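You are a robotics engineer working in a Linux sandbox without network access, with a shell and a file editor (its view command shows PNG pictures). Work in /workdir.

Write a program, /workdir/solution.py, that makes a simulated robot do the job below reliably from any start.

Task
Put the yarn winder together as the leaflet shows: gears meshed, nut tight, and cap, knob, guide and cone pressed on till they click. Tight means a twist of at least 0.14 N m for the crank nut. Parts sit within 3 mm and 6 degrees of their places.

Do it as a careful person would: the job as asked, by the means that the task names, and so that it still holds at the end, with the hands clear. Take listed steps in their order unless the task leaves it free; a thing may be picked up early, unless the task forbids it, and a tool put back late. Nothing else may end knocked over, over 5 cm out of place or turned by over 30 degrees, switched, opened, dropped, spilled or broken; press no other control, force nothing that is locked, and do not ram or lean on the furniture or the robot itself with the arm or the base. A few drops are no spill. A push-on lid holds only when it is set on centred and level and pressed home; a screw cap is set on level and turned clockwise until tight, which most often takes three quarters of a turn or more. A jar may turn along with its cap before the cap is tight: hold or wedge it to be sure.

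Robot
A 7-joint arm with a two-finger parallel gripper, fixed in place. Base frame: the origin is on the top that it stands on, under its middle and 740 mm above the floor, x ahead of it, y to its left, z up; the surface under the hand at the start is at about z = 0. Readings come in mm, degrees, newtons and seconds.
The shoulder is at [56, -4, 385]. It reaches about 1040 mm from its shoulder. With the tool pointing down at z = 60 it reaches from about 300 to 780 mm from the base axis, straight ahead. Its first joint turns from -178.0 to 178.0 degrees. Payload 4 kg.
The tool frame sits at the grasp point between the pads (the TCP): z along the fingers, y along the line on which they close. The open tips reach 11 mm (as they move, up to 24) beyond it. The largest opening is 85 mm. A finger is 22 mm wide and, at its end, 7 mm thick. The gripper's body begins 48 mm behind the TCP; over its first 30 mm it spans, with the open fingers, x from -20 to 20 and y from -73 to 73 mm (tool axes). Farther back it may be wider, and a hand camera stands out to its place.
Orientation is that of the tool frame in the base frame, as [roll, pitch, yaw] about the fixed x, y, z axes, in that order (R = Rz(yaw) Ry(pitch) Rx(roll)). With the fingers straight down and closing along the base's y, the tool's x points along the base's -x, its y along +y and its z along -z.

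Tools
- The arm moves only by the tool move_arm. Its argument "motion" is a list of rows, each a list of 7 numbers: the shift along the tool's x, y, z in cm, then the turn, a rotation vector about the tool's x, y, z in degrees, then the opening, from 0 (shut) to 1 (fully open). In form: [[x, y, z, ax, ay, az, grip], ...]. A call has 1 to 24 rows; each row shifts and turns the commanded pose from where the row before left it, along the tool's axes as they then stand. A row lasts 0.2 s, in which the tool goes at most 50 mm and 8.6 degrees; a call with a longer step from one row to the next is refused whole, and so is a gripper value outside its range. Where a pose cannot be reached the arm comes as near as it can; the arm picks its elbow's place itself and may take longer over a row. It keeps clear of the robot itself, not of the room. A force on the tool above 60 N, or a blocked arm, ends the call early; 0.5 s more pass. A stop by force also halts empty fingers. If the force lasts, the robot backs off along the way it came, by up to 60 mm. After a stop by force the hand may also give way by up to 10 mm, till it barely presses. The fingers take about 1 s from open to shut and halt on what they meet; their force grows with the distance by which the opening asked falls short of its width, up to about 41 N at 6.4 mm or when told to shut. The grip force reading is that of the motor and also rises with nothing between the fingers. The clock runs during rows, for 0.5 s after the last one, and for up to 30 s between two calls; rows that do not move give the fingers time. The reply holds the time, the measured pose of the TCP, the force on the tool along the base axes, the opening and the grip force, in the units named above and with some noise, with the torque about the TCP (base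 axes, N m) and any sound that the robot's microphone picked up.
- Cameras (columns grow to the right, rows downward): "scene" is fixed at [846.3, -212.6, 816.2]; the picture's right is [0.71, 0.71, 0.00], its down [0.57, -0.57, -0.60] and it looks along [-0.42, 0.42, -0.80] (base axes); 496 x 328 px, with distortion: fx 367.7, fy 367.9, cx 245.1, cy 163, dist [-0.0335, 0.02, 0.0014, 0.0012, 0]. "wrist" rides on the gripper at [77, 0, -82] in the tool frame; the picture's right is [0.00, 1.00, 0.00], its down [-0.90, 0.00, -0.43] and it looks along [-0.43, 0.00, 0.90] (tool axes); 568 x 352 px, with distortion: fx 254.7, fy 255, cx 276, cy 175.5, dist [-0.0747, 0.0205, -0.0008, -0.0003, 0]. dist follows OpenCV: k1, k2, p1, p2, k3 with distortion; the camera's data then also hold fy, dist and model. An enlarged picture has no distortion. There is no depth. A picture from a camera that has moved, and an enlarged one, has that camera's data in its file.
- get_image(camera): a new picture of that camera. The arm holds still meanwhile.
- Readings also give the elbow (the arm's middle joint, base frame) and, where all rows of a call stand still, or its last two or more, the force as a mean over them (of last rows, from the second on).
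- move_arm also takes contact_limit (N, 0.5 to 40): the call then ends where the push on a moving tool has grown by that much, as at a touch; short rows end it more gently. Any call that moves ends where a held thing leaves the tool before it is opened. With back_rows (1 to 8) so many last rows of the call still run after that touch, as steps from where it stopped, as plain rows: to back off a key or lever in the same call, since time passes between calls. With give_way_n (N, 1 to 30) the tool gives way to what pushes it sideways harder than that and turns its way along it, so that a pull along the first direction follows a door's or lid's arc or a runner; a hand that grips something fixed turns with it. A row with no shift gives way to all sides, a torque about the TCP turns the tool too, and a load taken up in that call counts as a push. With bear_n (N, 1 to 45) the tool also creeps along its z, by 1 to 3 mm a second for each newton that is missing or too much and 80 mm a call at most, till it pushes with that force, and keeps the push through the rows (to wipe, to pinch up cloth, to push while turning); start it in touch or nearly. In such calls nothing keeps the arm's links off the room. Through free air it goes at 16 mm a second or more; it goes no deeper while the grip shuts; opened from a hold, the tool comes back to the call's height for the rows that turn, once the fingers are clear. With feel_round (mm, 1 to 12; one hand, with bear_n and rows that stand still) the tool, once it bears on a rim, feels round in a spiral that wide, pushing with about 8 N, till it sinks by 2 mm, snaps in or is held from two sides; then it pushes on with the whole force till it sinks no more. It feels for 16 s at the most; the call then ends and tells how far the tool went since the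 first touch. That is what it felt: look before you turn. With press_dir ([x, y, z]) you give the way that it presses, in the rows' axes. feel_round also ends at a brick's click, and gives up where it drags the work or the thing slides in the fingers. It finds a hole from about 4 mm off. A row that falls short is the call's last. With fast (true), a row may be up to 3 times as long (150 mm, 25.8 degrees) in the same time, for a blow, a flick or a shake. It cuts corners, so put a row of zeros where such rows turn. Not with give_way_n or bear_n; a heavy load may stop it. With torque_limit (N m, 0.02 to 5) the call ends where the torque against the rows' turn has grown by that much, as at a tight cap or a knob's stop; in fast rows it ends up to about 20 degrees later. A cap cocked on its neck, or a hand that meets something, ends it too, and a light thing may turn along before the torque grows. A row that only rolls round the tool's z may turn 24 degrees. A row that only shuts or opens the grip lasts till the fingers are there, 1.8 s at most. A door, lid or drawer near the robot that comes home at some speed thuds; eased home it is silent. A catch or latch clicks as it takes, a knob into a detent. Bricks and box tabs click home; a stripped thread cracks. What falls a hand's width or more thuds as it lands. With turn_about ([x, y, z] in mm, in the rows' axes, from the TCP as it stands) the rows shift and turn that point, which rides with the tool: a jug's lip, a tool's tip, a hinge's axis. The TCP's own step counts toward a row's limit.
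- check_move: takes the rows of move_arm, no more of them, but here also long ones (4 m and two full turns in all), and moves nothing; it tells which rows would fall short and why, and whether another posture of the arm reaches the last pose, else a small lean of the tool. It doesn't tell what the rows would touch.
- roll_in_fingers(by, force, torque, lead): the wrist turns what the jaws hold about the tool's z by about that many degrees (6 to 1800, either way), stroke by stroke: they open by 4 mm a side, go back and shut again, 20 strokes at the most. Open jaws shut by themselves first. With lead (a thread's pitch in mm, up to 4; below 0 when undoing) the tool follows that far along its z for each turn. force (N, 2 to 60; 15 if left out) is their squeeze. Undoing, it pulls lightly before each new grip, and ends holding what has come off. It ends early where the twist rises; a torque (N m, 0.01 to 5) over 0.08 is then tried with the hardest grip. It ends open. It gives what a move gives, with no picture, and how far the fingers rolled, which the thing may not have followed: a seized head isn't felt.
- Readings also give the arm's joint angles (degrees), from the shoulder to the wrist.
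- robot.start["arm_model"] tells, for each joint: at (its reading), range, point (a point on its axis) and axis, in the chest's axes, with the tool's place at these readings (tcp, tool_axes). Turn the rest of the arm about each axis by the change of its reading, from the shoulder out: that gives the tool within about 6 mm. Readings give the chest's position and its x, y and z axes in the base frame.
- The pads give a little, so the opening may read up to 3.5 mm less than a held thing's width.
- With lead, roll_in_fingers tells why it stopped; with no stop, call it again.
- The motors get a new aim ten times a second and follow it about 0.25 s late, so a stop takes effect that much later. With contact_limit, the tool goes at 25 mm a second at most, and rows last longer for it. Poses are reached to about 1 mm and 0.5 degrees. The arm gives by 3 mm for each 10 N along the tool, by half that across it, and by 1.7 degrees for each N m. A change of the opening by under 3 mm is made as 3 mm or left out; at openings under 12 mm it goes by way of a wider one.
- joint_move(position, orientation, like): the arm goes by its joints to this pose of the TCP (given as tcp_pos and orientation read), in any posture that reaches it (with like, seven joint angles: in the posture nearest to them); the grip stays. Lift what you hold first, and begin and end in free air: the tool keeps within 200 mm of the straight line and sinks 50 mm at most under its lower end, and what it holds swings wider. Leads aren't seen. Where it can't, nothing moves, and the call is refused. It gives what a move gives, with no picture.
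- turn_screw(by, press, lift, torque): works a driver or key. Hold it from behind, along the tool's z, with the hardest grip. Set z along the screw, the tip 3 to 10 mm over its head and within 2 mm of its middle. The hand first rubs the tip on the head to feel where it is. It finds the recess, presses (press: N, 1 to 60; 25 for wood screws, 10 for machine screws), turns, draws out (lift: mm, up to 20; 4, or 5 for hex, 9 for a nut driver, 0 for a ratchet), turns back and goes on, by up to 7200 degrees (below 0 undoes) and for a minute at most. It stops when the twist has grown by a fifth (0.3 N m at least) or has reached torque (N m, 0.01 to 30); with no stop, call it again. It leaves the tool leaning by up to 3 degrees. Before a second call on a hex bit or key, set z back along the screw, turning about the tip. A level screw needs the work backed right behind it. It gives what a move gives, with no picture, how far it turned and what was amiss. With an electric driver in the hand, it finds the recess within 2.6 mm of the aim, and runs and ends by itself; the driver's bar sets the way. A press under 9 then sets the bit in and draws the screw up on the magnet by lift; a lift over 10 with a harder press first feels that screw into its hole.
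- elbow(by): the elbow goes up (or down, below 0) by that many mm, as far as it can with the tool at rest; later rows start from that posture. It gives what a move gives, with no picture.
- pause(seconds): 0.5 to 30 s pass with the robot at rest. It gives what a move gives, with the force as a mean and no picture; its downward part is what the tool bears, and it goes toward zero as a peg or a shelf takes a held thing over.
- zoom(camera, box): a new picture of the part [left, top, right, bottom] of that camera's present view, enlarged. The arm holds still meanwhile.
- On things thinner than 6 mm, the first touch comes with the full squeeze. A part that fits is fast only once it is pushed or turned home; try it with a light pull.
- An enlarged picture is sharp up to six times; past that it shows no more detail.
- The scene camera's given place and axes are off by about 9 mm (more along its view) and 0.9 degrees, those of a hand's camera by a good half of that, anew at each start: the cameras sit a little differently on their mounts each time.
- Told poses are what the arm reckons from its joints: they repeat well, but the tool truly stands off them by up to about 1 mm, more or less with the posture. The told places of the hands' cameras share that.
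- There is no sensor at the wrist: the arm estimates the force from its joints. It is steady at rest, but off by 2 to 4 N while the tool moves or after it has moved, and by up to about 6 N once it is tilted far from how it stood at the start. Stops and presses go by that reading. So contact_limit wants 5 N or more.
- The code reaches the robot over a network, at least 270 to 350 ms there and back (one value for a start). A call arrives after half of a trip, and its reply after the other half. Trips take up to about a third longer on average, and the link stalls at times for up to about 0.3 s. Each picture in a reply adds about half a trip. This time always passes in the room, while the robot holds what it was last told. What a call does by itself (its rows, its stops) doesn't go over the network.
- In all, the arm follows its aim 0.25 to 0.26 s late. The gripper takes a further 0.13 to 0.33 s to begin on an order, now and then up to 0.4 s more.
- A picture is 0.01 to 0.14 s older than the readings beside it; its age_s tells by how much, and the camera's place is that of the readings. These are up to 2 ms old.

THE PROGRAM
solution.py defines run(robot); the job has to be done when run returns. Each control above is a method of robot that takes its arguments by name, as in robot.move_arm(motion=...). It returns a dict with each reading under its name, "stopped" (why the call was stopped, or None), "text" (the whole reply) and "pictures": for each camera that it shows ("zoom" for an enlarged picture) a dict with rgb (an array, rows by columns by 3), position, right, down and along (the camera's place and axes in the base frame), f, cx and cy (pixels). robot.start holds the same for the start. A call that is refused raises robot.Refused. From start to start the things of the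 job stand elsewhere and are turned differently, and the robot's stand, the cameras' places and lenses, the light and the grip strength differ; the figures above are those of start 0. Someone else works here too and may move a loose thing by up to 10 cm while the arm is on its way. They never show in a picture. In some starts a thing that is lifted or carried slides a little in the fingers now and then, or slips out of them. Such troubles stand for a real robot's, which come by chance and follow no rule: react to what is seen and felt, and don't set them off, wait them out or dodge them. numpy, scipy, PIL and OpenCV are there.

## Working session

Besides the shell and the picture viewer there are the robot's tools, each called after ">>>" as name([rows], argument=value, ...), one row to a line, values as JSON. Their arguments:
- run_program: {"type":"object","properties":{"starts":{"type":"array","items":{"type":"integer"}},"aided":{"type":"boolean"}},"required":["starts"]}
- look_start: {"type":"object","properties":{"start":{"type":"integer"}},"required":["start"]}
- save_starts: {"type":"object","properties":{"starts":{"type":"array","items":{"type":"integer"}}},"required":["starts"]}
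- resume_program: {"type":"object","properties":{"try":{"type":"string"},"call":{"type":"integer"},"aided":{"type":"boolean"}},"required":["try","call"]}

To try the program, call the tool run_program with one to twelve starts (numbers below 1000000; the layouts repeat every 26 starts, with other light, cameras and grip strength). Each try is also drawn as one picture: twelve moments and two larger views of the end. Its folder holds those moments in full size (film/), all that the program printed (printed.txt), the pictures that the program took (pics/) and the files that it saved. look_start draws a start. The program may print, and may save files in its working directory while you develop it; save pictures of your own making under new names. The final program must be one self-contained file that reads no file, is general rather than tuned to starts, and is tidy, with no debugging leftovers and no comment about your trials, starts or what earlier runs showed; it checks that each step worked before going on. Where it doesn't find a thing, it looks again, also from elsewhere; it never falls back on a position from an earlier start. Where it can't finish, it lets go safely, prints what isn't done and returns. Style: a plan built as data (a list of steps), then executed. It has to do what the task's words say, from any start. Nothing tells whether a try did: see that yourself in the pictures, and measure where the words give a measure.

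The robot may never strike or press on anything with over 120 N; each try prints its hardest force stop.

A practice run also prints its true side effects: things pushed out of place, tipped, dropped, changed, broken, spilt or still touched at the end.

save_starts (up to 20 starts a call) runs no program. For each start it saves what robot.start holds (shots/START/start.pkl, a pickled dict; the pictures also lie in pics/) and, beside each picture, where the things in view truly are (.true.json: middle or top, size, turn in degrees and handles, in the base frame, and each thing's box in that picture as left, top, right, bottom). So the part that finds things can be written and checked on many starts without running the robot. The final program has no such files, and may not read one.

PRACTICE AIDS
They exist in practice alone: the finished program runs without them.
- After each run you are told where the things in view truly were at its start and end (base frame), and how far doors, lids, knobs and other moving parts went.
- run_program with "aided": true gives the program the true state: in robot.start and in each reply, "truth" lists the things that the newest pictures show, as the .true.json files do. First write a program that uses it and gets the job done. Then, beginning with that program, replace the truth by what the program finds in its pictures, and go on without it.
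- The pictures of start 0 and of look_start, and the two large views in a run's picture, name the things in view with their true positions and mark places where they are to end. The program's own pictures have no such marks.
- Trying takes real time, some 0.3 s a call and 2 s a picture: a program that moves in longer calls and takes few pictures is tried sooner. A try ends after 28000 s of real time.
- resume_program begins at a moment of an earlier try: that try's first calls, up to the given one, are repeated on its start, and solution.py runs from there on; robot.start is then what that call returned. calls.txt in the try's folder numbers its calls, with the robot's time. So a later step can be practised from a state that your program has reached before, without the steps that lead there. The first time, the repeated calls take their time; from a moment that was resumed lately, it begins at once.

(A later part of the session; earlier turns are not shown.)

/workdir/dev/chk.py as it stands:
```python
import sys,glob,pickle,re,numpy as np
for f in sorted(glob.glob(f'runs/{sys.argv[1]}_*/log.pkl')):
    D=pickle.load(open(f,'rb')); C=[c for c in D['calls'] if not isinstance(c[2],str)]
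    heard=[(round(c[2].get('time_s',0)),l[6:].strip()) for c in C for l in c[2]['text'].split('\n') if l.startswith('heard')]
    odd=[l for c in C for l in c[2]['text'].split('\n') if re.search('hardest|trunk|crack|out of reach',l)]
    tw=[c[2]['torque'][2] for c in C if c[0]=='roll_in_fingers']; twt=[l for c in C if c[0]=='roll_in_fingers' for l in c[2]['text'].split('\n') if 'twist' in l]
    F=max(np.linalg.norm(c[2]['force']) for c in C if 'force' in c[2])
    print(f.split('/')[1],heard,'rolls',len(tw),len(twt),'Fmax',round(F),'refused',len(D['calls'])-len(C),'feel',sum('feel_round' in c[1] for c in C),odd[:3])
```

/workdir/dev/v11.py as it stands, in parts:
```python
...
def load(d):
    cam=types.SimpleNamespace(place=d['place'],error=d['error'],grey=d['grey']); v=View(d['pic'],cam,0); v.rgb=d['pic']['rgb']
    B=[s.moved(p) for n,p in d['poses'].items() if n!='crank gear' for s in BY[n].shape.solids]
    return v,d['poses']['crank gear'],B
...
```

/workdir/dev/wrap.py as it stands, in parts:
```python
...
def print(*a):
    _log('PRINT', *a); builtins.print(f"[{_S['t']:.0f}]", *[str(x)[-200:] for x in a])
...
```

```bash
cd /workdir && python3 dev/chk.py 044 | cut -c1-200; grep -hE "ALIGN" runs/044_*/log.txt | cut -c1-80 | tr '\n' ';'; echo; python3 - <<'E'
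import pickle,glob
for f in sorted(glob.glob('/workdir/runs/044_*/log.pkl'))[:3]:
    D=pickle.load(open(f,'rb')); print([(c[1]['torque'],[l for l in c[2]['text'].split('\n') if 'twist' in l or 'rolled' in l]) for c in D['calls'] if c[0]=='roll_in_fingers'][-2:])
E
awk '/PRINT press on the cone: the winding cone slipped/,/END/' runs/044_start259/log.txt | grep -v " joint " | cut -c1-200
```

```text
044_start240 [(528, 'snap'), (611, 'snap'), (700, 'snap'), (762, 'snap')] rolls 4 2 Fmax 25 refused 0 feel 0 []
044_start241 [(546, 'snap'), (666, 'snap'), (801, 'snap'), (912, 'snap')] rolls 4 2 Fmax 23 refused 0 feel 0 []
044_start243 [(561, 'snap'), (658, 'snap'), (759, 'snap'), (817, 'snap')] rolls 4 2 Fmax 23 refused 0 feel 1 []
044_start244 [(555, 'snap'), (654, 'snap'), (764, 'snap'), (835, 'snap')] rolls 4 2 Fmax 23 refused 0 feel 1 []
044_start247 [(652, 'snap'), (707, 'snap'), (796, 'snap'), (860, 'snap')] rolls 4 2 Fmax 21 refused 0 feel 0 []
044_start248 [(560, 'snap'), (622, 'snap'), (768, 'snap'), (858, 'snap')] rolls 4 2 Fmax 23 refused 0 feel 1 []
044_start251 [(556, 'snap'), (653, 'snap'), (761, 'snap'), (828, 'snap')] rolls 4 2 Fmax 19 refused 0 feel 0 []
044_start255 [(580, 'snap'), (685, 'snap'), (777, 'snap'), (851, 'snap')] rolls 4 2 Fmax 18 refused 0 feel 0 []
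044_start256 [(565, 'snap'), (621, 'snap'), (736, 'snap'), (799, 'snap')] rolls 4 2 Fmax 22 refused 0 feel 1 []
044_start257 [(540, 'snap'), (632, 'snap'), (733, 'snap'), (792, 'snap')] rolls 4 2 Fmax 22 refused 0 feel 1 []
044_start258 [(707, 'snap'), (873, 'snap'), (1014, 'snap'), (1078, 'snap')] rolls 4 2 Fmax 23 refused 0 feel 2 []
044_start259 [(535, 'snap'), (640, 'snap'), (840, 'snap'), (891, 'thud'), (1051, 'snap')] rolls 4 2 Fmax 40 refused 2 feel 2 []

[(0.2, ['fingers rolled: 425.0', 'stopped: the twist at the wrist rose to the torque asked for']), (0.28, ['fingers rolled: 2.0', 'stopped: the twist at the wrist rose to the torque asked for'])]
[(0.2, ['fingers rolled: 374.0', 'stopped: the twist at the wrist rose to the torque asked for']), (0.28, ['fingers rolled: 2.0', 'stopped: the twist at the wrist rose to the torque asked for'])]
[(0.2, ['fingers rolled: 425.0', 'stopped: the twist at the wrist rose to the torque asked for']), (0.28, ['fingers rolled: 1.0', 'stopped: the twist at the wrist rose to the torque asked for'])]
[ 890.6 #342] PRINT press on the cone: the winding cone slipped out of the fingers
[ 890.6 #342] inspect winding cone
[ 890.6 #342] look for winding cone [685.2 135.6   0. ] 340
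[ 894.3 #344]     move_ 2  [651.8 201.3 234.9] tilt 15 F [ 0.6 -0.3  0. ] g 0.0  
[ 894.3 #346] recognise winding cone [710.1 142.2  34.4] s=0.61 sup=131 at [749.5 135.9  32.1] tilt 107.2 err [-0.5  0.9  2.1] ttilt 110
[ 894.3 #346] look for winding cone [749.5 135.9  32.1] 230.0
[ 904.2 #348]     move_ 2  [732.8 141.7 172.5] tilt 0 F [-1.6  0.1  0.3] g 0.0  
[ 904.2 #349] recognise winding cone [749.5 135.9  32.1] s=0.69 sup=146 at [750.4 135.1  31.5] tilt 109.1 err [0.4 0.1 1.5] ttilt 110
[ 904.2 #350] TAKE winding cone cost 52 width 35 tilts 35 79 to [380.2 294.8  58. ] hold [11.9  9.3 46.8]
[ 916.8 #353]     move_ 2  [719.3 128.6  88.6] tilt 35 F [2.  1.4 3.1] g 44.5  
[ 916.8 #354] measure winding cone s=0.55 sup=89 at [750.  135.1  31.2] tilt 108.6 err [0.  0.1 1.2] ttilt 110 moved [-0.34, -0.02, -0.32] [0.4 0.2 0. ]
[ 918.7 #355]     move_ 2  [727.9 127.6  76.3] tilt 35 F [0.7 1.6 1.4] g 44.5  
[ 921.2 #356]     move_ 8 {'contact_limit': 9} [751.1 125.7  43. ] tilt 35 F [3.3 0.3 0.8] g 44.5  
[ 922.8 #357]     move_ 1  [750.9 125.6  43.3] tilt 35 F [3.1 0.3 1.2] g 37.1  
[ 925.0 #358]     move_ 3  [751.1 125.5  66.9] tilt 35 F [ 2.1 -0.3  1.7] g 37.1  
[ 935.2 #362]     move_ 4  [374.5 280.4 133.3] tilt 79 F [-4.7 -0.5  0. ] g 37.1  
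[ 936.4 #363]     move_ 2  [374.2 280.4 125.7] tilt 79 F [-3.  -0.2  1. ] g 37.1  
[ 938.7 #364]     move_ 9 {'contact_limit': 8} [375.1 278.9 114.9] tilt 78 F [-2.5 -2.2  1.4] g 37.1  ['stopped in row 7: the force on the tool changed by as much as was asked; the commanded pose now 
[ 942.4 #365]     move_ 3 {'bear_n': 10, 'feel_round': 4} [376.  271.3 102.9] tilt 80 F [-3.4 -0.2  1.9] g 37.1  ['the tool went since the first touch: [0.7, -7.5, -11.9]', 'stopped in row 3: it sank 
[ 942.4 #365] threaded -1.6 off [ 1.9 -8.5]
[ 944.2 #366]     move_ 4  [376.1 271.1 102.7] tilt 80 F [-3.6 -0.9  5.9] g 37.1  
[ 945.8 #367]     move_ 4  [375.9 271.1 102.6] tilt 80 F [-3.5 -2.7  8. ] g 37.1  
[ 947.5 #368]     move_ 4  [376.  270.8 102.4] tilt 80 F [-4.6 -2.8 12.1] g 37.1  
[ 949.1 #369]     move_ 4  [376.  271.  102.2] tilt 81 F [-5.4 -3.5 16.4] g 37.1  
[ 950.8 #370]     move_ 4  [375.7 270.6 101.9] tilt 81 F [-4.6 -3.  20. ] g 37.1  
[ 952.5 #371]     move_ 4  [375.8 270.1 101.9] tilt 81 F [-4.6 -3.2 22. ] g 37.1  
[ 954.2 #372]     move_ 4  [375.7 269.9 101.7] tilt 81 F [-5.  -3.7 25.5] g 37.1  
[ 955.8 #373]     move_ 4  [375.4 269.6 101.5] tilt 82 F [-4.  -2.4 26.5] g 37.1  
[ 957.5 #374]     move_ 4  [375.3 269.6 101.2] tilt 82 F [-3.8 -3.2 29.5] g 37.1  
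[ 959.2 #375]     move_ 4  [375.4 269.2 100.8] tilt 82 F [-5.4 -3.5 32.9] g 37.1  
[ 960.8 #376]     move_ 4  [375.2 268.5 100.8] tilt 82 F [-5.  -4.7 35. ] g 37.1  
[ 962.5 #377]     move_ 4  [375.7 267.1  99.5] tilt 82 F [-4.8 -5.4 36.5] g 37.1  
[ 964.1 #378]     move_ 4  [375.7 266.7  99.3] tilt 83 F [-5.3 -5.  39. ] g 37.1  
[ 965.8 #379]     move_ 4  [373.7 265.  108.9] tilt 80 F [-4.3  0.1 -0.2] g 37.1  
[ 965.8 #379] PRINT press on the cone: the winding cone does not click
[ 968.1 #380]     move_ 4  [374.  265.2 198.8] tilt 80 F [-3.9  0.1  0.6] g 37.1  
[ 978.5 #382]     move_ 2  [623.2 128.5  67.9] tilt 35 F [-4.5  0.8  3.3] g 37.1  
[ 979.8 #383]     move_ 2  [624.3 128.9  62.2] tilt 35 F [-2.3  3.3  7.3] g 37.1  
[ 982.5 #384]     move_ 11 {'contact_limit': 6} [623.5 128.8  45.1] tilt 35 F [-3.3  0.4  2. ] g 37.1  ['stopped in row 9: the force on the tool changed by as much as was asked; the commanded pose now
[ 982.5 #384] let go at [621.4 177.4  52.3] in base [ 195.6 -117.7   52.3]
[ 983.9 #385]     move_ 3  [623.  128.3  45. ] tilt 35 F [-3.1  1.2  3.8] g 37.1  
[ 985.4 #386]     move_ 1  [623.1 128.   43.8] tilt 35 F [-3.2  1.   0.7] g 44.5  
[ 987.6 #387]     move_ 7  [630.   97.7  88.9] tilt 35 F [-1.6 -0.2  0.8] g 44.5  
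[ 987.6 #387] inspect winding cone
[ 987.6 #387] look for winding cone [615.9 124.   32. ] 230.0
[ 999.0 #391]     move_ 2  [616.1 210.4 143.5] tilt 45 F [ 1.2 -0.4 -0.5] g 0.0  
[ 999.0 #392] recognise winding cone [615.9 124.   32. ] s=0.41 sup=51 at [622.7 130.1  30.3] tilt 115.6 err [1.7 2.1 0.3] ttilt 110
[ 999.0 #393] TAKE winding cone cost 76 width 35 tilts 37 79 to [380.2 294.8  58. ] hold [11.9  9.3 46.8]
[1014.2 #397]     move_ 2  [624.3 100.2  87.7] tilt 37 F [-1.7  0.6  1.2] g 44.5  
[1014.2 #398] measure winding cone s=0.56 sup=90 at [621.9 126.8  30. ] tilt 114.7 err [ 0.9 -1.2 -0. ] ttilt 110 moved [-0.82, -3.28, -0.33] [-0.8  0.4 -3.3]
[1016.1 #399]     move_ 2  [623.4 106.   76.8] tilt 36 F [-1.1  1.5  0.8] g 44.5  
[1018.6 #400]     move_ 8 {'contact_limit': 9} [626.7 130.3  43.8] tilt 36 F [-2.1 -0.1  2.9] g 44.5  
[1020.7 #401]     move_ 1  [626.7 130.   44. ] tilt 36 F [-2.2 -0.2  3.3] g 37.1  
[1022.4 #402]     move_ 3  [626.3 130.4  67.9] tilt 36 F [-2.2  1.5  0.1] g 37.1  
[1022.4 #402] REFUSED joint_move was refused: it found no way there; nothing moved
[1033.9 #406]     move_ 4  [374.8 281.2 133.2] tilt 79 F [-4.   0.9  1.7] g 37.1  
[1035.2 #407]     move_ 2  [374.4 281.4 125.8] tilt 79 F [-4.2  0.3  2. ] g 37.1  
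[1037.1 #408]     move_ 9 {'contact_limit': 8} [374.8 281.1 120.3] tilt 79 F [-3.4  0.7  2.4] g 37.1  ['stopped in row 5: the force on the tool changed by as much as was asked; the commanded pose now 
[1042.5 #409]     move_ 3 {'bear_n': 10, 'feel_round': 4} [374.6 278.  107.9] tilt 78 F [-4.   0.   2.9] g 37.1  ['the tool went since the first touch: [-0.1, -3.2, -12.4]', 'stopped in row 3: it sank
[1042.5 #409] threaded 3.0 off [ 0.9 -3. ]
[1044.3 #410]     move_ 4  [374.6 278.1 107.7] tilt 78 F [-4.3 -0.6  5.7] g 37.1  
[1046.0 #411]     move_ 4  [374.5 278.2 107. ] tilt 78 F [-4.7 -0.8 10.1] g 37.1  
[1047.6 #412]     move_ 4  [374.4 278.5 106.8] tilt 79 F [-4.8 -0.9 12. ] g 37.1  
[1049.2 #413]     move_ 4  [374.  278.9 106.5] tilt 79 F [-4.2 -1.2 15.4] g 37.1  
[1050.9 #414]     move_ 4  [373.9 278.7 105.8] tilt 79 F [-4.1 -0.8 16.4] g 37.1  ['heard: snap']
[1050.9 #414] let go at [380.4 293.1  59.1] in base [-45.2  -1.7  59.1]
[1052.5 #415]     move_ 4  [373.9 278.7 105.8] tilt 79 F [-3.7  0.5 13.7] g 37.1  
[1054.9 #416]     move_ 1  [373.7 278.7 105.8] tilt 79 F [-3.7  0.1  0.7] g 44.5  
[1056.9 #417]     move_ 6  [382.4 223.9 111.3] tilt 78 F [-4.1  1.1  0.6] g 44.5  
[1056.9 #417] look for base [415.1 294.8  28. ] 380
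[1059.0 #418]     move_ 5  [382.4 223.6 210.5] tilt 78 F [-4.1  0.  -0.9] g 44.5  
[1066.1 #421]     move_ 2  [414.6 200.8 296.9] tilt 15 F [-1.9  0.9 -0.7] g 0.0  
[1066.1 #421] END cpu 106
```

```bash
cd /workdir && python3 - <<'E'
import glob,re,numpy as np,collections
R=collections.defaultdict(list); n=collections.Counter()
for f in sorted(glob.glob('runs/02[4-9]_*/log.txt')+glob.glob('runs/0[34]*/log.txt')):
    L=open(f).read().split('\n'); part=None; tilt=None
    for i,l in enumerate(L):
        m=re.search(r'TAKE (.*) cost .* tilts (\d+) (\d+)',l)
        if m: part,tilt=m[1],int(m[3])
        m=re.search(r'threaded (\S+) off \[\s*(\S+)\s+(\S+)\s*\]',l)
        if m:
            off=np.hypot(float(m[2]),float(m[3])); nxt=next((x for x in L[i:] if 'PRINT' in x or '=====' in x or 'END' in x),'')
            n[part]+=1
            if off>2.5 or 'PRINT' in nxt: R[part].append(f"{f.split('/')[1]} tilt {tilt} off {off:.1f} h {m[1]} {'FAIL '+nxt[-40:] if 'PRINT' in nxt else ''}")
            if part=='winding cone': R['_cone'].append((tilt,off))
for p in n: print(p,n[p]); [print('   ',x) for x in R[p]]
X=np.array(R['_cone'])
for lo,hi in ((0,40),(40,55),(55,65),(65,73),(73,90)):
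    m=(X[:,0]>=lo)&(X[:,0]<hi); print(lo,hi,m.sum(),X[m,1].mean().round(1) if m.any() else '',np.sort(X[m,1])[-3:].round(1))
E
```

```text
small gear 86
    033_start174 tilt 72 off 1.3 h 23.2 FAIL : the small gear is not down on its seat
idler gear 82
crank gear 82
crank nut 79
axle cap 77
crank knob 77
    031_start141 tilt 72 off 2.7 h 0.1 
    033_start164 tilt 54 off 2.6 h 0.1 
    033_start168 tilt 0 off 5.3 h 5.1 FAIL  the knob: the crank knob does not click
yarn guide 76
    024_start19 tilt 54 off 2.3 h 13.8 FAIL the guide: the yarn guide does not click
    030_start104 tilt 54 off 5.0 h 0.2 
    030_start107 tilt 72 off 3.7 h 1.0 
    030_start129 tilt 54 off 4.6 h 0.6 
    030_start85 tilt 72 off 3.6 h 0.5 
    030_start88 tilt 54 off 2.6 h 6.0 
    031_start138 tilt 54 off 6.8 h 0.3 
    031_start141 tilt 54 off 4.4 h 1.3 
    031_start142 tilt 54 off 3.8 h 0.1 
    031_start159 tilt 54 off 3.6 h 0.7 
    031_start160 tilt 54 off 7.5 h 0.4 
    033_start175 tilt 54 off 2.8 h 1.1 
    035_start190 tilt 63 off 2.6 h 1.9 
    035_start191 tilt 54 off 3.6 h 0.7 
    037_start214 tilt 54 off 4.5 h 1.3 
    037_start215 tilt 54 off 3.5 h 0.6 
    037_start222 tilt 54 off 3.2 h 0.3 
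    044_start247 tilt 54 off 3.0 h 1.0 
    044_start256 tilt 72 off 3.4 h 0.6 
winding cone 76
    024_start80 tilt 79 off 4.9 h 8.6 
    030_start85 tilt 68 off 4.0 h 7.1 
    037_start229 tilt 62 off 2.8 h 2.3 
    038_start192 tilt 71 off 2.1 h 5.5 FAIL he cone: the winding cone does not click
    044_start259 tilt 79 off 8.7 h -1.6 FAIL he cone: the winding cone does not click
    044_start259 tilt 79 off 3.1 h 3.0 
0 40 1 1.0 [1.]
40 55 19 0.8 [1.4 2.4 2.5]
55 65 16 0.9 [1.7 2.2 2.8]
65 73 28 1.0 [2.1 2.1 4. ]
73 90 12 2.2 [3.1 4.9 8.7]
```

```bash
cd /workdir && ls && cat dev/build.sh && wc -l src/*.py && ls runs | tail -8
```

```text
__pycache__
dev
out
pics
runs
shots
solution.py
src
start0
#!/bin/sh
# build.sh [final|drop [parts]]
cd /workdir; cat src/*.py > solution.py
[ "$1" = final ] || cat dev/wrap.py >> solution.py
[ "$1" = drop ] && cat dev/drop.py >> solution.py && [ -n "$2" ] && echo "_WHICH = '$2'" >> solution.py
python3 -m py_compile solution.py && python3 -c "import solution" && wc -l solution.py
  105 src/00_head.py
  263 src/10_shapes.py
  145 src/20_arm.py
  269 src/30_vision.py
  418 src/40_world.py
  299 src/50_plan.py
  177 src/60_hand.py
  372 src/70_job.py
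 2048 total
044_start247
044_start248
044_start251
044_start255
044_start256
044_start257
044_start258
044_start259
```

```bash
cd /workdir && cat src/70_job.py
```

```text
# ------------------------------------------------------------------------------------------ job

SPINS = np.arange(0, 360, 15)
NUT_PITCH, SNUG_TWIST, TIGHT_TWIST = 1.0, 0.2, 0.28
HARDEST_PUSH = 36
TOLERANCE = 3
ATTEMPTS = 6
EASY, HOPELESS = 80, 1000


@dataclass(frozen=True, eq=False)
class Seat:
    """Where a part ends on its host, and how far above that it meets its post.

    `slants` bounds the hand's slant from the part's axis; `wishes` prices the part's SPINS.
    """
    part: Thing
    host: Thing
    place: np.ndarray
    entry: float
    slants: tuple = (0, 0)
    wishes: np.ndarray = field(default_factory=lambda: np.zeros(len(SPINS)))


class Job:
    """The steps of the job. Each checks its result and raises a Setback if that is amiss."""

    def __init__(self, robot):
        self.hand = Hand(robot)
        self.arm, self.camera, self.world = self.hand.arm, self.hand.camera, self.hand.world
        self.setbacks = 0

    @property
    def variation(self):
        """An angle by which to look from elsewhere after a setback."""
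        return (0, 20, -20)[self.setbacks % 3]

    def survey(self):
        """Looks over the whole table from high up and finds the base."""
        arm, world = self.arm, self.world
        foot = SHOULDER * (1, 1, 0)
        out = (arm.pose[:3, 3] - foot) * (1, 1, 0)
        high = shifted(arm.aim, UP * max(0, 400 - arm.aim[2, 3]))
        arm.opening = 0.0
        arm.go(high, shifted(high, -unit(out) * max(0, length(out) - 430)))
        spin, side = math.copysign(160, arm.joints[6]), math.copysign(1, out[1])
        views = []
        for bearing in side * (np.array([50, 0, -50]) + self.variation):
            lookout = frame(foot + turn(0, 0, bearing) @ (370, 0, 500), turn(0, 0, bearing + spin) @ DOWN)
            self.hand.swing(joints_for(lookout)[0])
            views.append(self.camera.wide())
        world.views += views
        self.camera.balance(views)
        find = max((world.recognise(view, BASE, point) for view in views for point in world.sightings(view, BASE)[:2]),
                   key=lambda find: find.score, default=Find())
        if find.score < 0.38 - 0.03 * self.setbacks:
            raise Setback('the base is nowhere to be seen')
        world.map_out(find.pose)

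    def calibrate(self):
        """Measures the base from three sides, and with that how the camera truly sits on the hand."""
        world, camera, sides = self.world, self.camera, []
        for spin in np.array([110, 0, -110]) * math.copysign(1, self.arm.joints[6]) + self.variation:
            def wish(backs, joints):
                return np.abs(joints[:, 6] - spin) + 60 * np.abs(backs[:, 2] - 0.85)

            self.hand.look_at(world.middle(BASE), 270, wish, BASE)
            world.views.append(camera.wide())
            find = world.recognise(world.views[-1], BASE, world.middle(BASE))
            if find.score > BASE.sure / 2:
                views = [camera.close(carry(find.pose, (x, 0, 25)), 60) for x in (-95, -10, 75)]
                find = fit(BASE, find.pose, views, (10, 10, 10, 1, 1, 3), reaches=(3, 2, 1, 0.6, 0.6))
                if find.score > BASE.sure:
                    sides.append((views, find.pose))
        if len(sides) < 3:
            raise Setback('the base could not be measured from all sides')
        for _ in range(3):
            base, misfit = camera.calibrate([(views[1], pose) for views, pose in sides], LANDMARKS)
            sides = [(views, fit(BASE, base, views, (1.5, 1.5, 1.5, 0.2, 0.2, 0.3), reaches=(2, 1, 0.6, 0.6)).pose)
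                     for views, _ in sides]
        if misfit > 1:
            camera.error = frame()
            raise Setback('the views of the base disagree')
        world.map_out(base)

    def find_parts(self):
        """Finds every part, so that the hand can keep clear of them all."""
        self.world.glance()
        if GUIDE in self.world.doubted:
            with contextlib.suppress(Setback):
                self.hand.seek(BLOCK)
        for thing in LOOSE:
            if thing.grip:
                self.hand.seek(thing)

    def clear_base(self, *spared):
        """Sets aside the parts that lie on the base or against it, as far as they can be taken."""
        world = self.world
        for part in LOOSE:
            if part.grip and part in world.poses and part not in (*world.fixed, *spared):
                feet = carry(inverse(world.poses[BASE]) @ world.poses[part], part.shape.cloud) * (1, 1, 0)
                if PLATE.distance(feet).min() < 8:
                    self.hand.set_aside(part)

    def home(self, seat):
        return self.world.poses[seat.host] @ seat.place

    def seating(self, seat, pose, room):
        """The best transfer of the part from the pose to its seat, or None."""
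        targets = np.array([spun(self.home(seat), spin) for spin in SPINS])
        holds = picks(seat.part, pose, side_holds(seat.part, seat.slants), room, self.arm.joints, 300)
        return transfer(seat.part, pose, holds, targets, seat.wishes, room)

    def prospect(self, seat, pose, room):
        """The cost of seating the part from the pose. If that cannot be done, it is a help that it can be stood up."""
        plan = self.seating(seat, pose, room)
        if plan:
            return plan.cost
        holds = picks(seat.part, pose, side_holds(seat.part, (0, 54)), room, self.arm.joints, 1)
        return HOPELESS + holds.costs.min(initial=HOPELESS)

    def detour(self, seat, pose, room):
        """The transfer that lays the part where its prospect is best, and that prospect."""
        best, least = None, math.inf
        for plan in itertools.islice(layings(seat.part, pose, room, self.arm.joints), 12):
            cost = self.prospect(seat, plan.target, room)
            if cost < least:
                best, least = plan, cost
            if least < EASY:
                break
        return best, least

    def choose_transfer(self, seat):
        """Plans how to bring the part to its seat; first moves it, or what hems it in, if that helps."""
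        hand, world, part = self.hand, self.world, seat.part
        for attempt in range(5):
            hand.inspect(part)
            pose, room = world.poses[part], world.room(part)
            plan = self.seating(seat, pose, room)
            if plan and (attempt or plan.cost < EASY):
                return plan
            detour, onward = self.detour(seat, pose, room)
            if plan and plan.cost < onward + 25:
                return plan
            if detour:
                hand.lay(detour)
            elif attempt and (neighbour := world.nearest_part(part, 60 + 40 * self.setbacks)):
                hand.set_aside(neighbour)
        raise Setback(f'there is no way to take the {part.name}')

    def height(self, seat):
        """How far the load is above its seat."""
        return self.hand.load_pose[2, 3] - self.home(seat)[2, 3]

    def thread(self, seat, target):
        """Lowers the load on to its post, feeling for the hole if need be. Gives the force read in free air."""
        hand, arm = self.hand, self.arm
        for search in (4, 8):
            hand.hover(target, seat.entry + 7)
            idle = arm.force
            arm.feel(shifted(target, -UP * 1.5) @ hand.load.hold, 8)
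            hand.check_way(False)
            if self.height(seat) > seat.entry - 4:
                arm.creep([], 10, idle, feel_round=search)
                hand.check_way(False)
            if self.height(seat) < seat.entry - 4:
                return idle
            hand.lift(HOVER)
        raise Setback(f'the {seat.part.name} does not go on to its post')

    def misturn(self, seat, pose):
        """The angle by which a part in this pose is turned from how its seat lies."""
        return heading(self.home(seat)[:3, :3].T @ pose[:3, 0])

    def perch(self, seat):
        """The pose of the part on its seat, turned as it is now."""
        return spun(self.home(seat), self.misturn(seat, self.world.poses[seat.part]))

    def height_seen(self, seat):
        """How far above its seat the camera shows the part on its post; infinite if it is not there."""
        world, part, pose = self.world, seat.part, self.perch(seat)
        view = world.portrait(part, carry(pose, part.shape.middle))
        find = max((fit(part, shifted(pose, UP * rise), [view], (0.5, 0.5, 4, 0.5, 0.5, 4), world.solids(part))
                    for rise in np.arange(0, seat.entry, 6)), key=lambda find: find.support)
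        return find.pose[2, 3] - pose[2, 3] if find.score > part.sure / 2 else math.inf

    def check_seated(self, seat):
        """Checks by sight, if need be from a second side, that the part is on its seat."""
        world, part = self.world, seat.part
        seen = self.height_seen(seat)
        if abs(seen) > TOLERANCE:
            self.hand.look_anew(part, world.middle(part), NEAR)
            seen = self.height_seen(seat)
        world.poses[part] = self.perch(seat)
        if seen == math.inf:
            world.lose(part, world.poses[part])
            raise Setback(f'the {part.name} is not on its post')
        if abs(seen) > TOLERANCE:
            world.poses[part] = shifted(world.poses[part], UP * seen)
            raise Setback(f'the {part.name} is {seen:.0f} mm off its seat')

    def release(self, seat, idle):
        self.hand.let_go(idle)
        self.check_seated(seat)

    def mesh(self, seat, idle):
        """Turns a gear to and fro under a light push until its teeth drop between those of its neighbour."""
        hand, arm = self.hand, self.arm
        for angle in (8, -16, 20, -24, 28, -32):
            if self.height(seat) < 1.5:
                break
            gear = arm.aim @ inverse(hand.load.hold)
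            arm.creep([pose @ hand.load.hold for pose in line(gear, spun(gear, angle), swing=2)], 6, idle)
            hand.check_way(False)
            arm.feel(shifted(arm.aim, -UP * (self.height(seat) + 1.5)), 8)
        if self.height(seat) > 6:
            hand.lift(seat.entry)
            raise Setback(f'the {seat.part.name} does not mesh')
        self.release(seat, idle)

    def press(self, seat, idle):
        """Presses harder and harder until the part clicks, and lets go."""
        for _ in range(20):
            push = (self.arm.force - idle)[2]
            if self.arm.clicks or push > HARDEST_PUSH or self.height(seat) < -8:
                break
            self.arm.bear(push + 12, idle)
        if not self.arm.clicks:
            self.hand.lift(seat.entry + HOVER)
            raise Setback(f'the {seat.part.name} does not click')
        self.hand.let_go(idle)

    def turn_in_place(self, seat, holds):
        """Grasps the part on its seat and turns it towards how the seat lies. Gives the force read before that."""
        hand, arm, world, part = self.hand, self.arm, self.world, seat.part
        pose = world.poses[part] = self.perch(seat)
        room = world.room(part)
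        plan = swivel(part, pose, -self.misturn(seat, pose), picks(part, pose, holds, room, arm.joints, 30), room)
        hand.grasp(plan)
        idle = arm.force
        arm.follow([stage @ inverse(pose) @ arm.aim for stage in line(pose, plan.target, swing=5)])
        hand.check_way(False)
        return idle

    def align(self, seat, idle):
        """Lets go of the guide to see how it faces, turns it as in the leaflet, and presses it in.

        Large turns are made from above, by its eye.
        """
        hand, world, part = self.hand, self.world, seat.part
        is_askew = self.setbacks < 3
        for turns in range(4):
            if not is_askew or self.arm.clicks or self.height(seat) > TOLERANCE:
                break
            hand.let_go(idle)
            world.poses[part] = self.perch(seat)
            hand.look_anew(part, world.middle(part), NEAR)
            world.examine(part, world.middle(part))
            is_askew = turns < 3 and abs(self.misturn(seat, world.poses[part])) > 8
            idle = self.turn_in_place(seat, EYE_HOLDS if is_askew else side_holds(part, seat.slants))
        self.press(seat, idle)

    def mount(self, seat, fasten):
        """Takes the part, lowers it on to its post, and leaves the rest to `fasten`."""
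        hand, world = self.hand, self.world
        self.clear_base(seat.part)
        if seat.host is not BASE:
            hand.look_anew(seat.host, world.middle(seat.host), NEAR)
            world.resettle(seat.host)
        plan = self.choose_transfer(seat)
        hand.take(plan)
        self.arm.clicks = 0
        fasten(self, seat, self.thread(seat, plan.target))
        world.fixed.add(seat.part)

    def tighten(self, seat):
        """Runs the nut down until it is snug, nips it tight, and checks by sight that it is down."""
        hand, arm, world = self.hand, self.arm, self.world
        width = NUT.grip.width
        poses = np.array([frame(UP * (6 + fingertip(width)), turn(0, 0, spin) @ DOWN) for spin in SPINS])
        nut, room = world.poses[NUT], world.room(NUT)
        costs = sum(crowding(spun(nut @ poses, stroke), width + PLAY, room) for stroke in (45, 90, 135))
        costs = costs + 0.2 * np.abs(joints_for(nut @ poses)[:, 6] - 90)
        holds = picks(NUT, nut, Holds(width, poses, costs), room, arm.joints, 1)
        if not len(holds.poses):
            raise Setback('the nut cannot be reached from above')
        hand.approach(NUT, width, holds.poses[0])
        for _ in range(6):
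            is_tight = arm.screw(900, SNUG_TWIST, NUT_PITCH)
            if 'stopped' in arm.text:
                break
        if is_tight:
            arm.screw(30, TIGHT_TWIST, NUT_PITCH)
        arm.jaws(width + PLAY)
        hand.withdraw()
        self.check_seated(seat)
        if not is_tight:
            raise Setback('the nut is not tight')

    def stand_clear(self):
        """Leaves what may still be in the fingers, and draws the hand well back from the winder."""
        for leave in (self.hand.park_load, self.hand.lower_load):
            with contextlib.suppress(Setback):
                if self.hand.load:
                    leave()
        with contextlib.suppress(Setback):
            if BASE in self.world.poses:
                self.hand.look_anew(BASE, self.world.middle(BASE), 380)

    def attempt(self, step):
        """Does the step, again and again if it meets setbacks. Tells whether it is done."""
        self.setbacks = 0
        while self.setbacks < ATTEMPTS:
            try:
                if self.hand.load:
                    self.hand.park_load()
                step.action(self, *step.arguments)
                return True
            except Setback as setback:
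                print(f'{step.title}: {setback}')
                self.world.snags.append(self.hand.goal)
                self.setbacks += 1
        return False


@dataclass(frozen=True)
class Step:
    title: str
    action: callable
    arguments: tuple = ()


def raised(pose, height):
    return pose @ frame(UP * height)


SMALL_GEAR_SEAT = Seat(SMALL_GEAR, BASE, raised(SPINDLE, 18), entry=32, slants=(0, 72))
IDLER_SEAT = Seat(IDLER, BASE, raised(AXLE, 18), entry=34.5)
CRANK_GEAR_SEAT = Seat(CRANK_GEAR, BASE, raised(CRANK, 18), entry=38, wishes=0.2 * np.abs(wrapped(SPINS + 45)))
NUT_START = Seat(NUT, BASE, raised(CRANK, 48.7), entry=7.3, slants=(0, 45))
NUT_SEAT = Seat(NUT, BASE, raised(CRANK, 42.3), entry=13.7)
CAP_SEAT = Seat(CAP, BASE, raised(AXLE, 43.2), entry=9.3, slants=(0, 45))
KNOB_SEAT = Seat(KNOB, CRANK_GEAR, CRANK_PIN, entry=16, slants=(0, 72))
GUIDE_SEAT = Seat(GUIDE, BASE, raised(SOCKET, 16.7), entry=19.3, slants=(54, 80),
                  wishes=np.where(SPINS, 0.1 * np.abs(wrapped(SPINS)), -50))
CONE_SEAT = Seat(CONE, BASE, raised(SPINDLE, 58), entry=14, slants=(0, 90))

PLAN = [
    Step('survey the table', Job.survey),
    Step('calibrate the camera', Job.calibrate),
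    Step('find the parts', Job.find_parts),
    Step('put on the small gear', Job.mount, (SMALL_GEAR_SEAT, Job.mesh)),
    Step('mesh the idler gear', Job.mount, (IDLER_SEAT, Job.mesh)),
    Step('mesh the crank gear', Job.mount, (CRANK_GEAR_SEAT, Job.mesh)),
    Step('put on the nut', Job.mount, (NUT_START, Job.release)),
    Step('tighten the nut', Job.tighten, (NUT_SEAT,)),
    Step('press on the cap', Job.mount, (CAP_SEAT, Job.press)),
    Step('press on the knob', Job.mount, (KNOB_SEAT, Job.press)),
    Step('press in the guide', Job.mount, (GUIDE_SEAT, Job.align)),
    Step('press on the cone', Job.mount, (CONE_SEAT, Job.press)),
]


def run(robot):
    job = Job(robot)
    for done, step in enumerate(PLAN):
        if not job.attempt(step):
            print('Not done:', ', '.join(step.title for step in PLAN[done:]))
            break
    job.stand_clear()
```

```bash
cd /workdir && dev/build.sh final && cp solution.py /tmp/final_v3.py && awk 'length > 120' solution.py | wc -l && grep -n -i -E "truth|open\(|pickle|print\(|debug|trial|start [0-9]|TODO" solution.py; python3 -m pyflakes solution.py 2>&1 | head; md5sum solution.py
```

```text
2048 solution.py
0
1998:                print(f'{step.title}: {setback}')
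2046:            print('Not done:', ', '.join(step.title for step in PLAN[done:]))
python3.13: No module named pyflakes
3ecce6d95fb2ef1f7e9a220fc73684f4  solution.py
```

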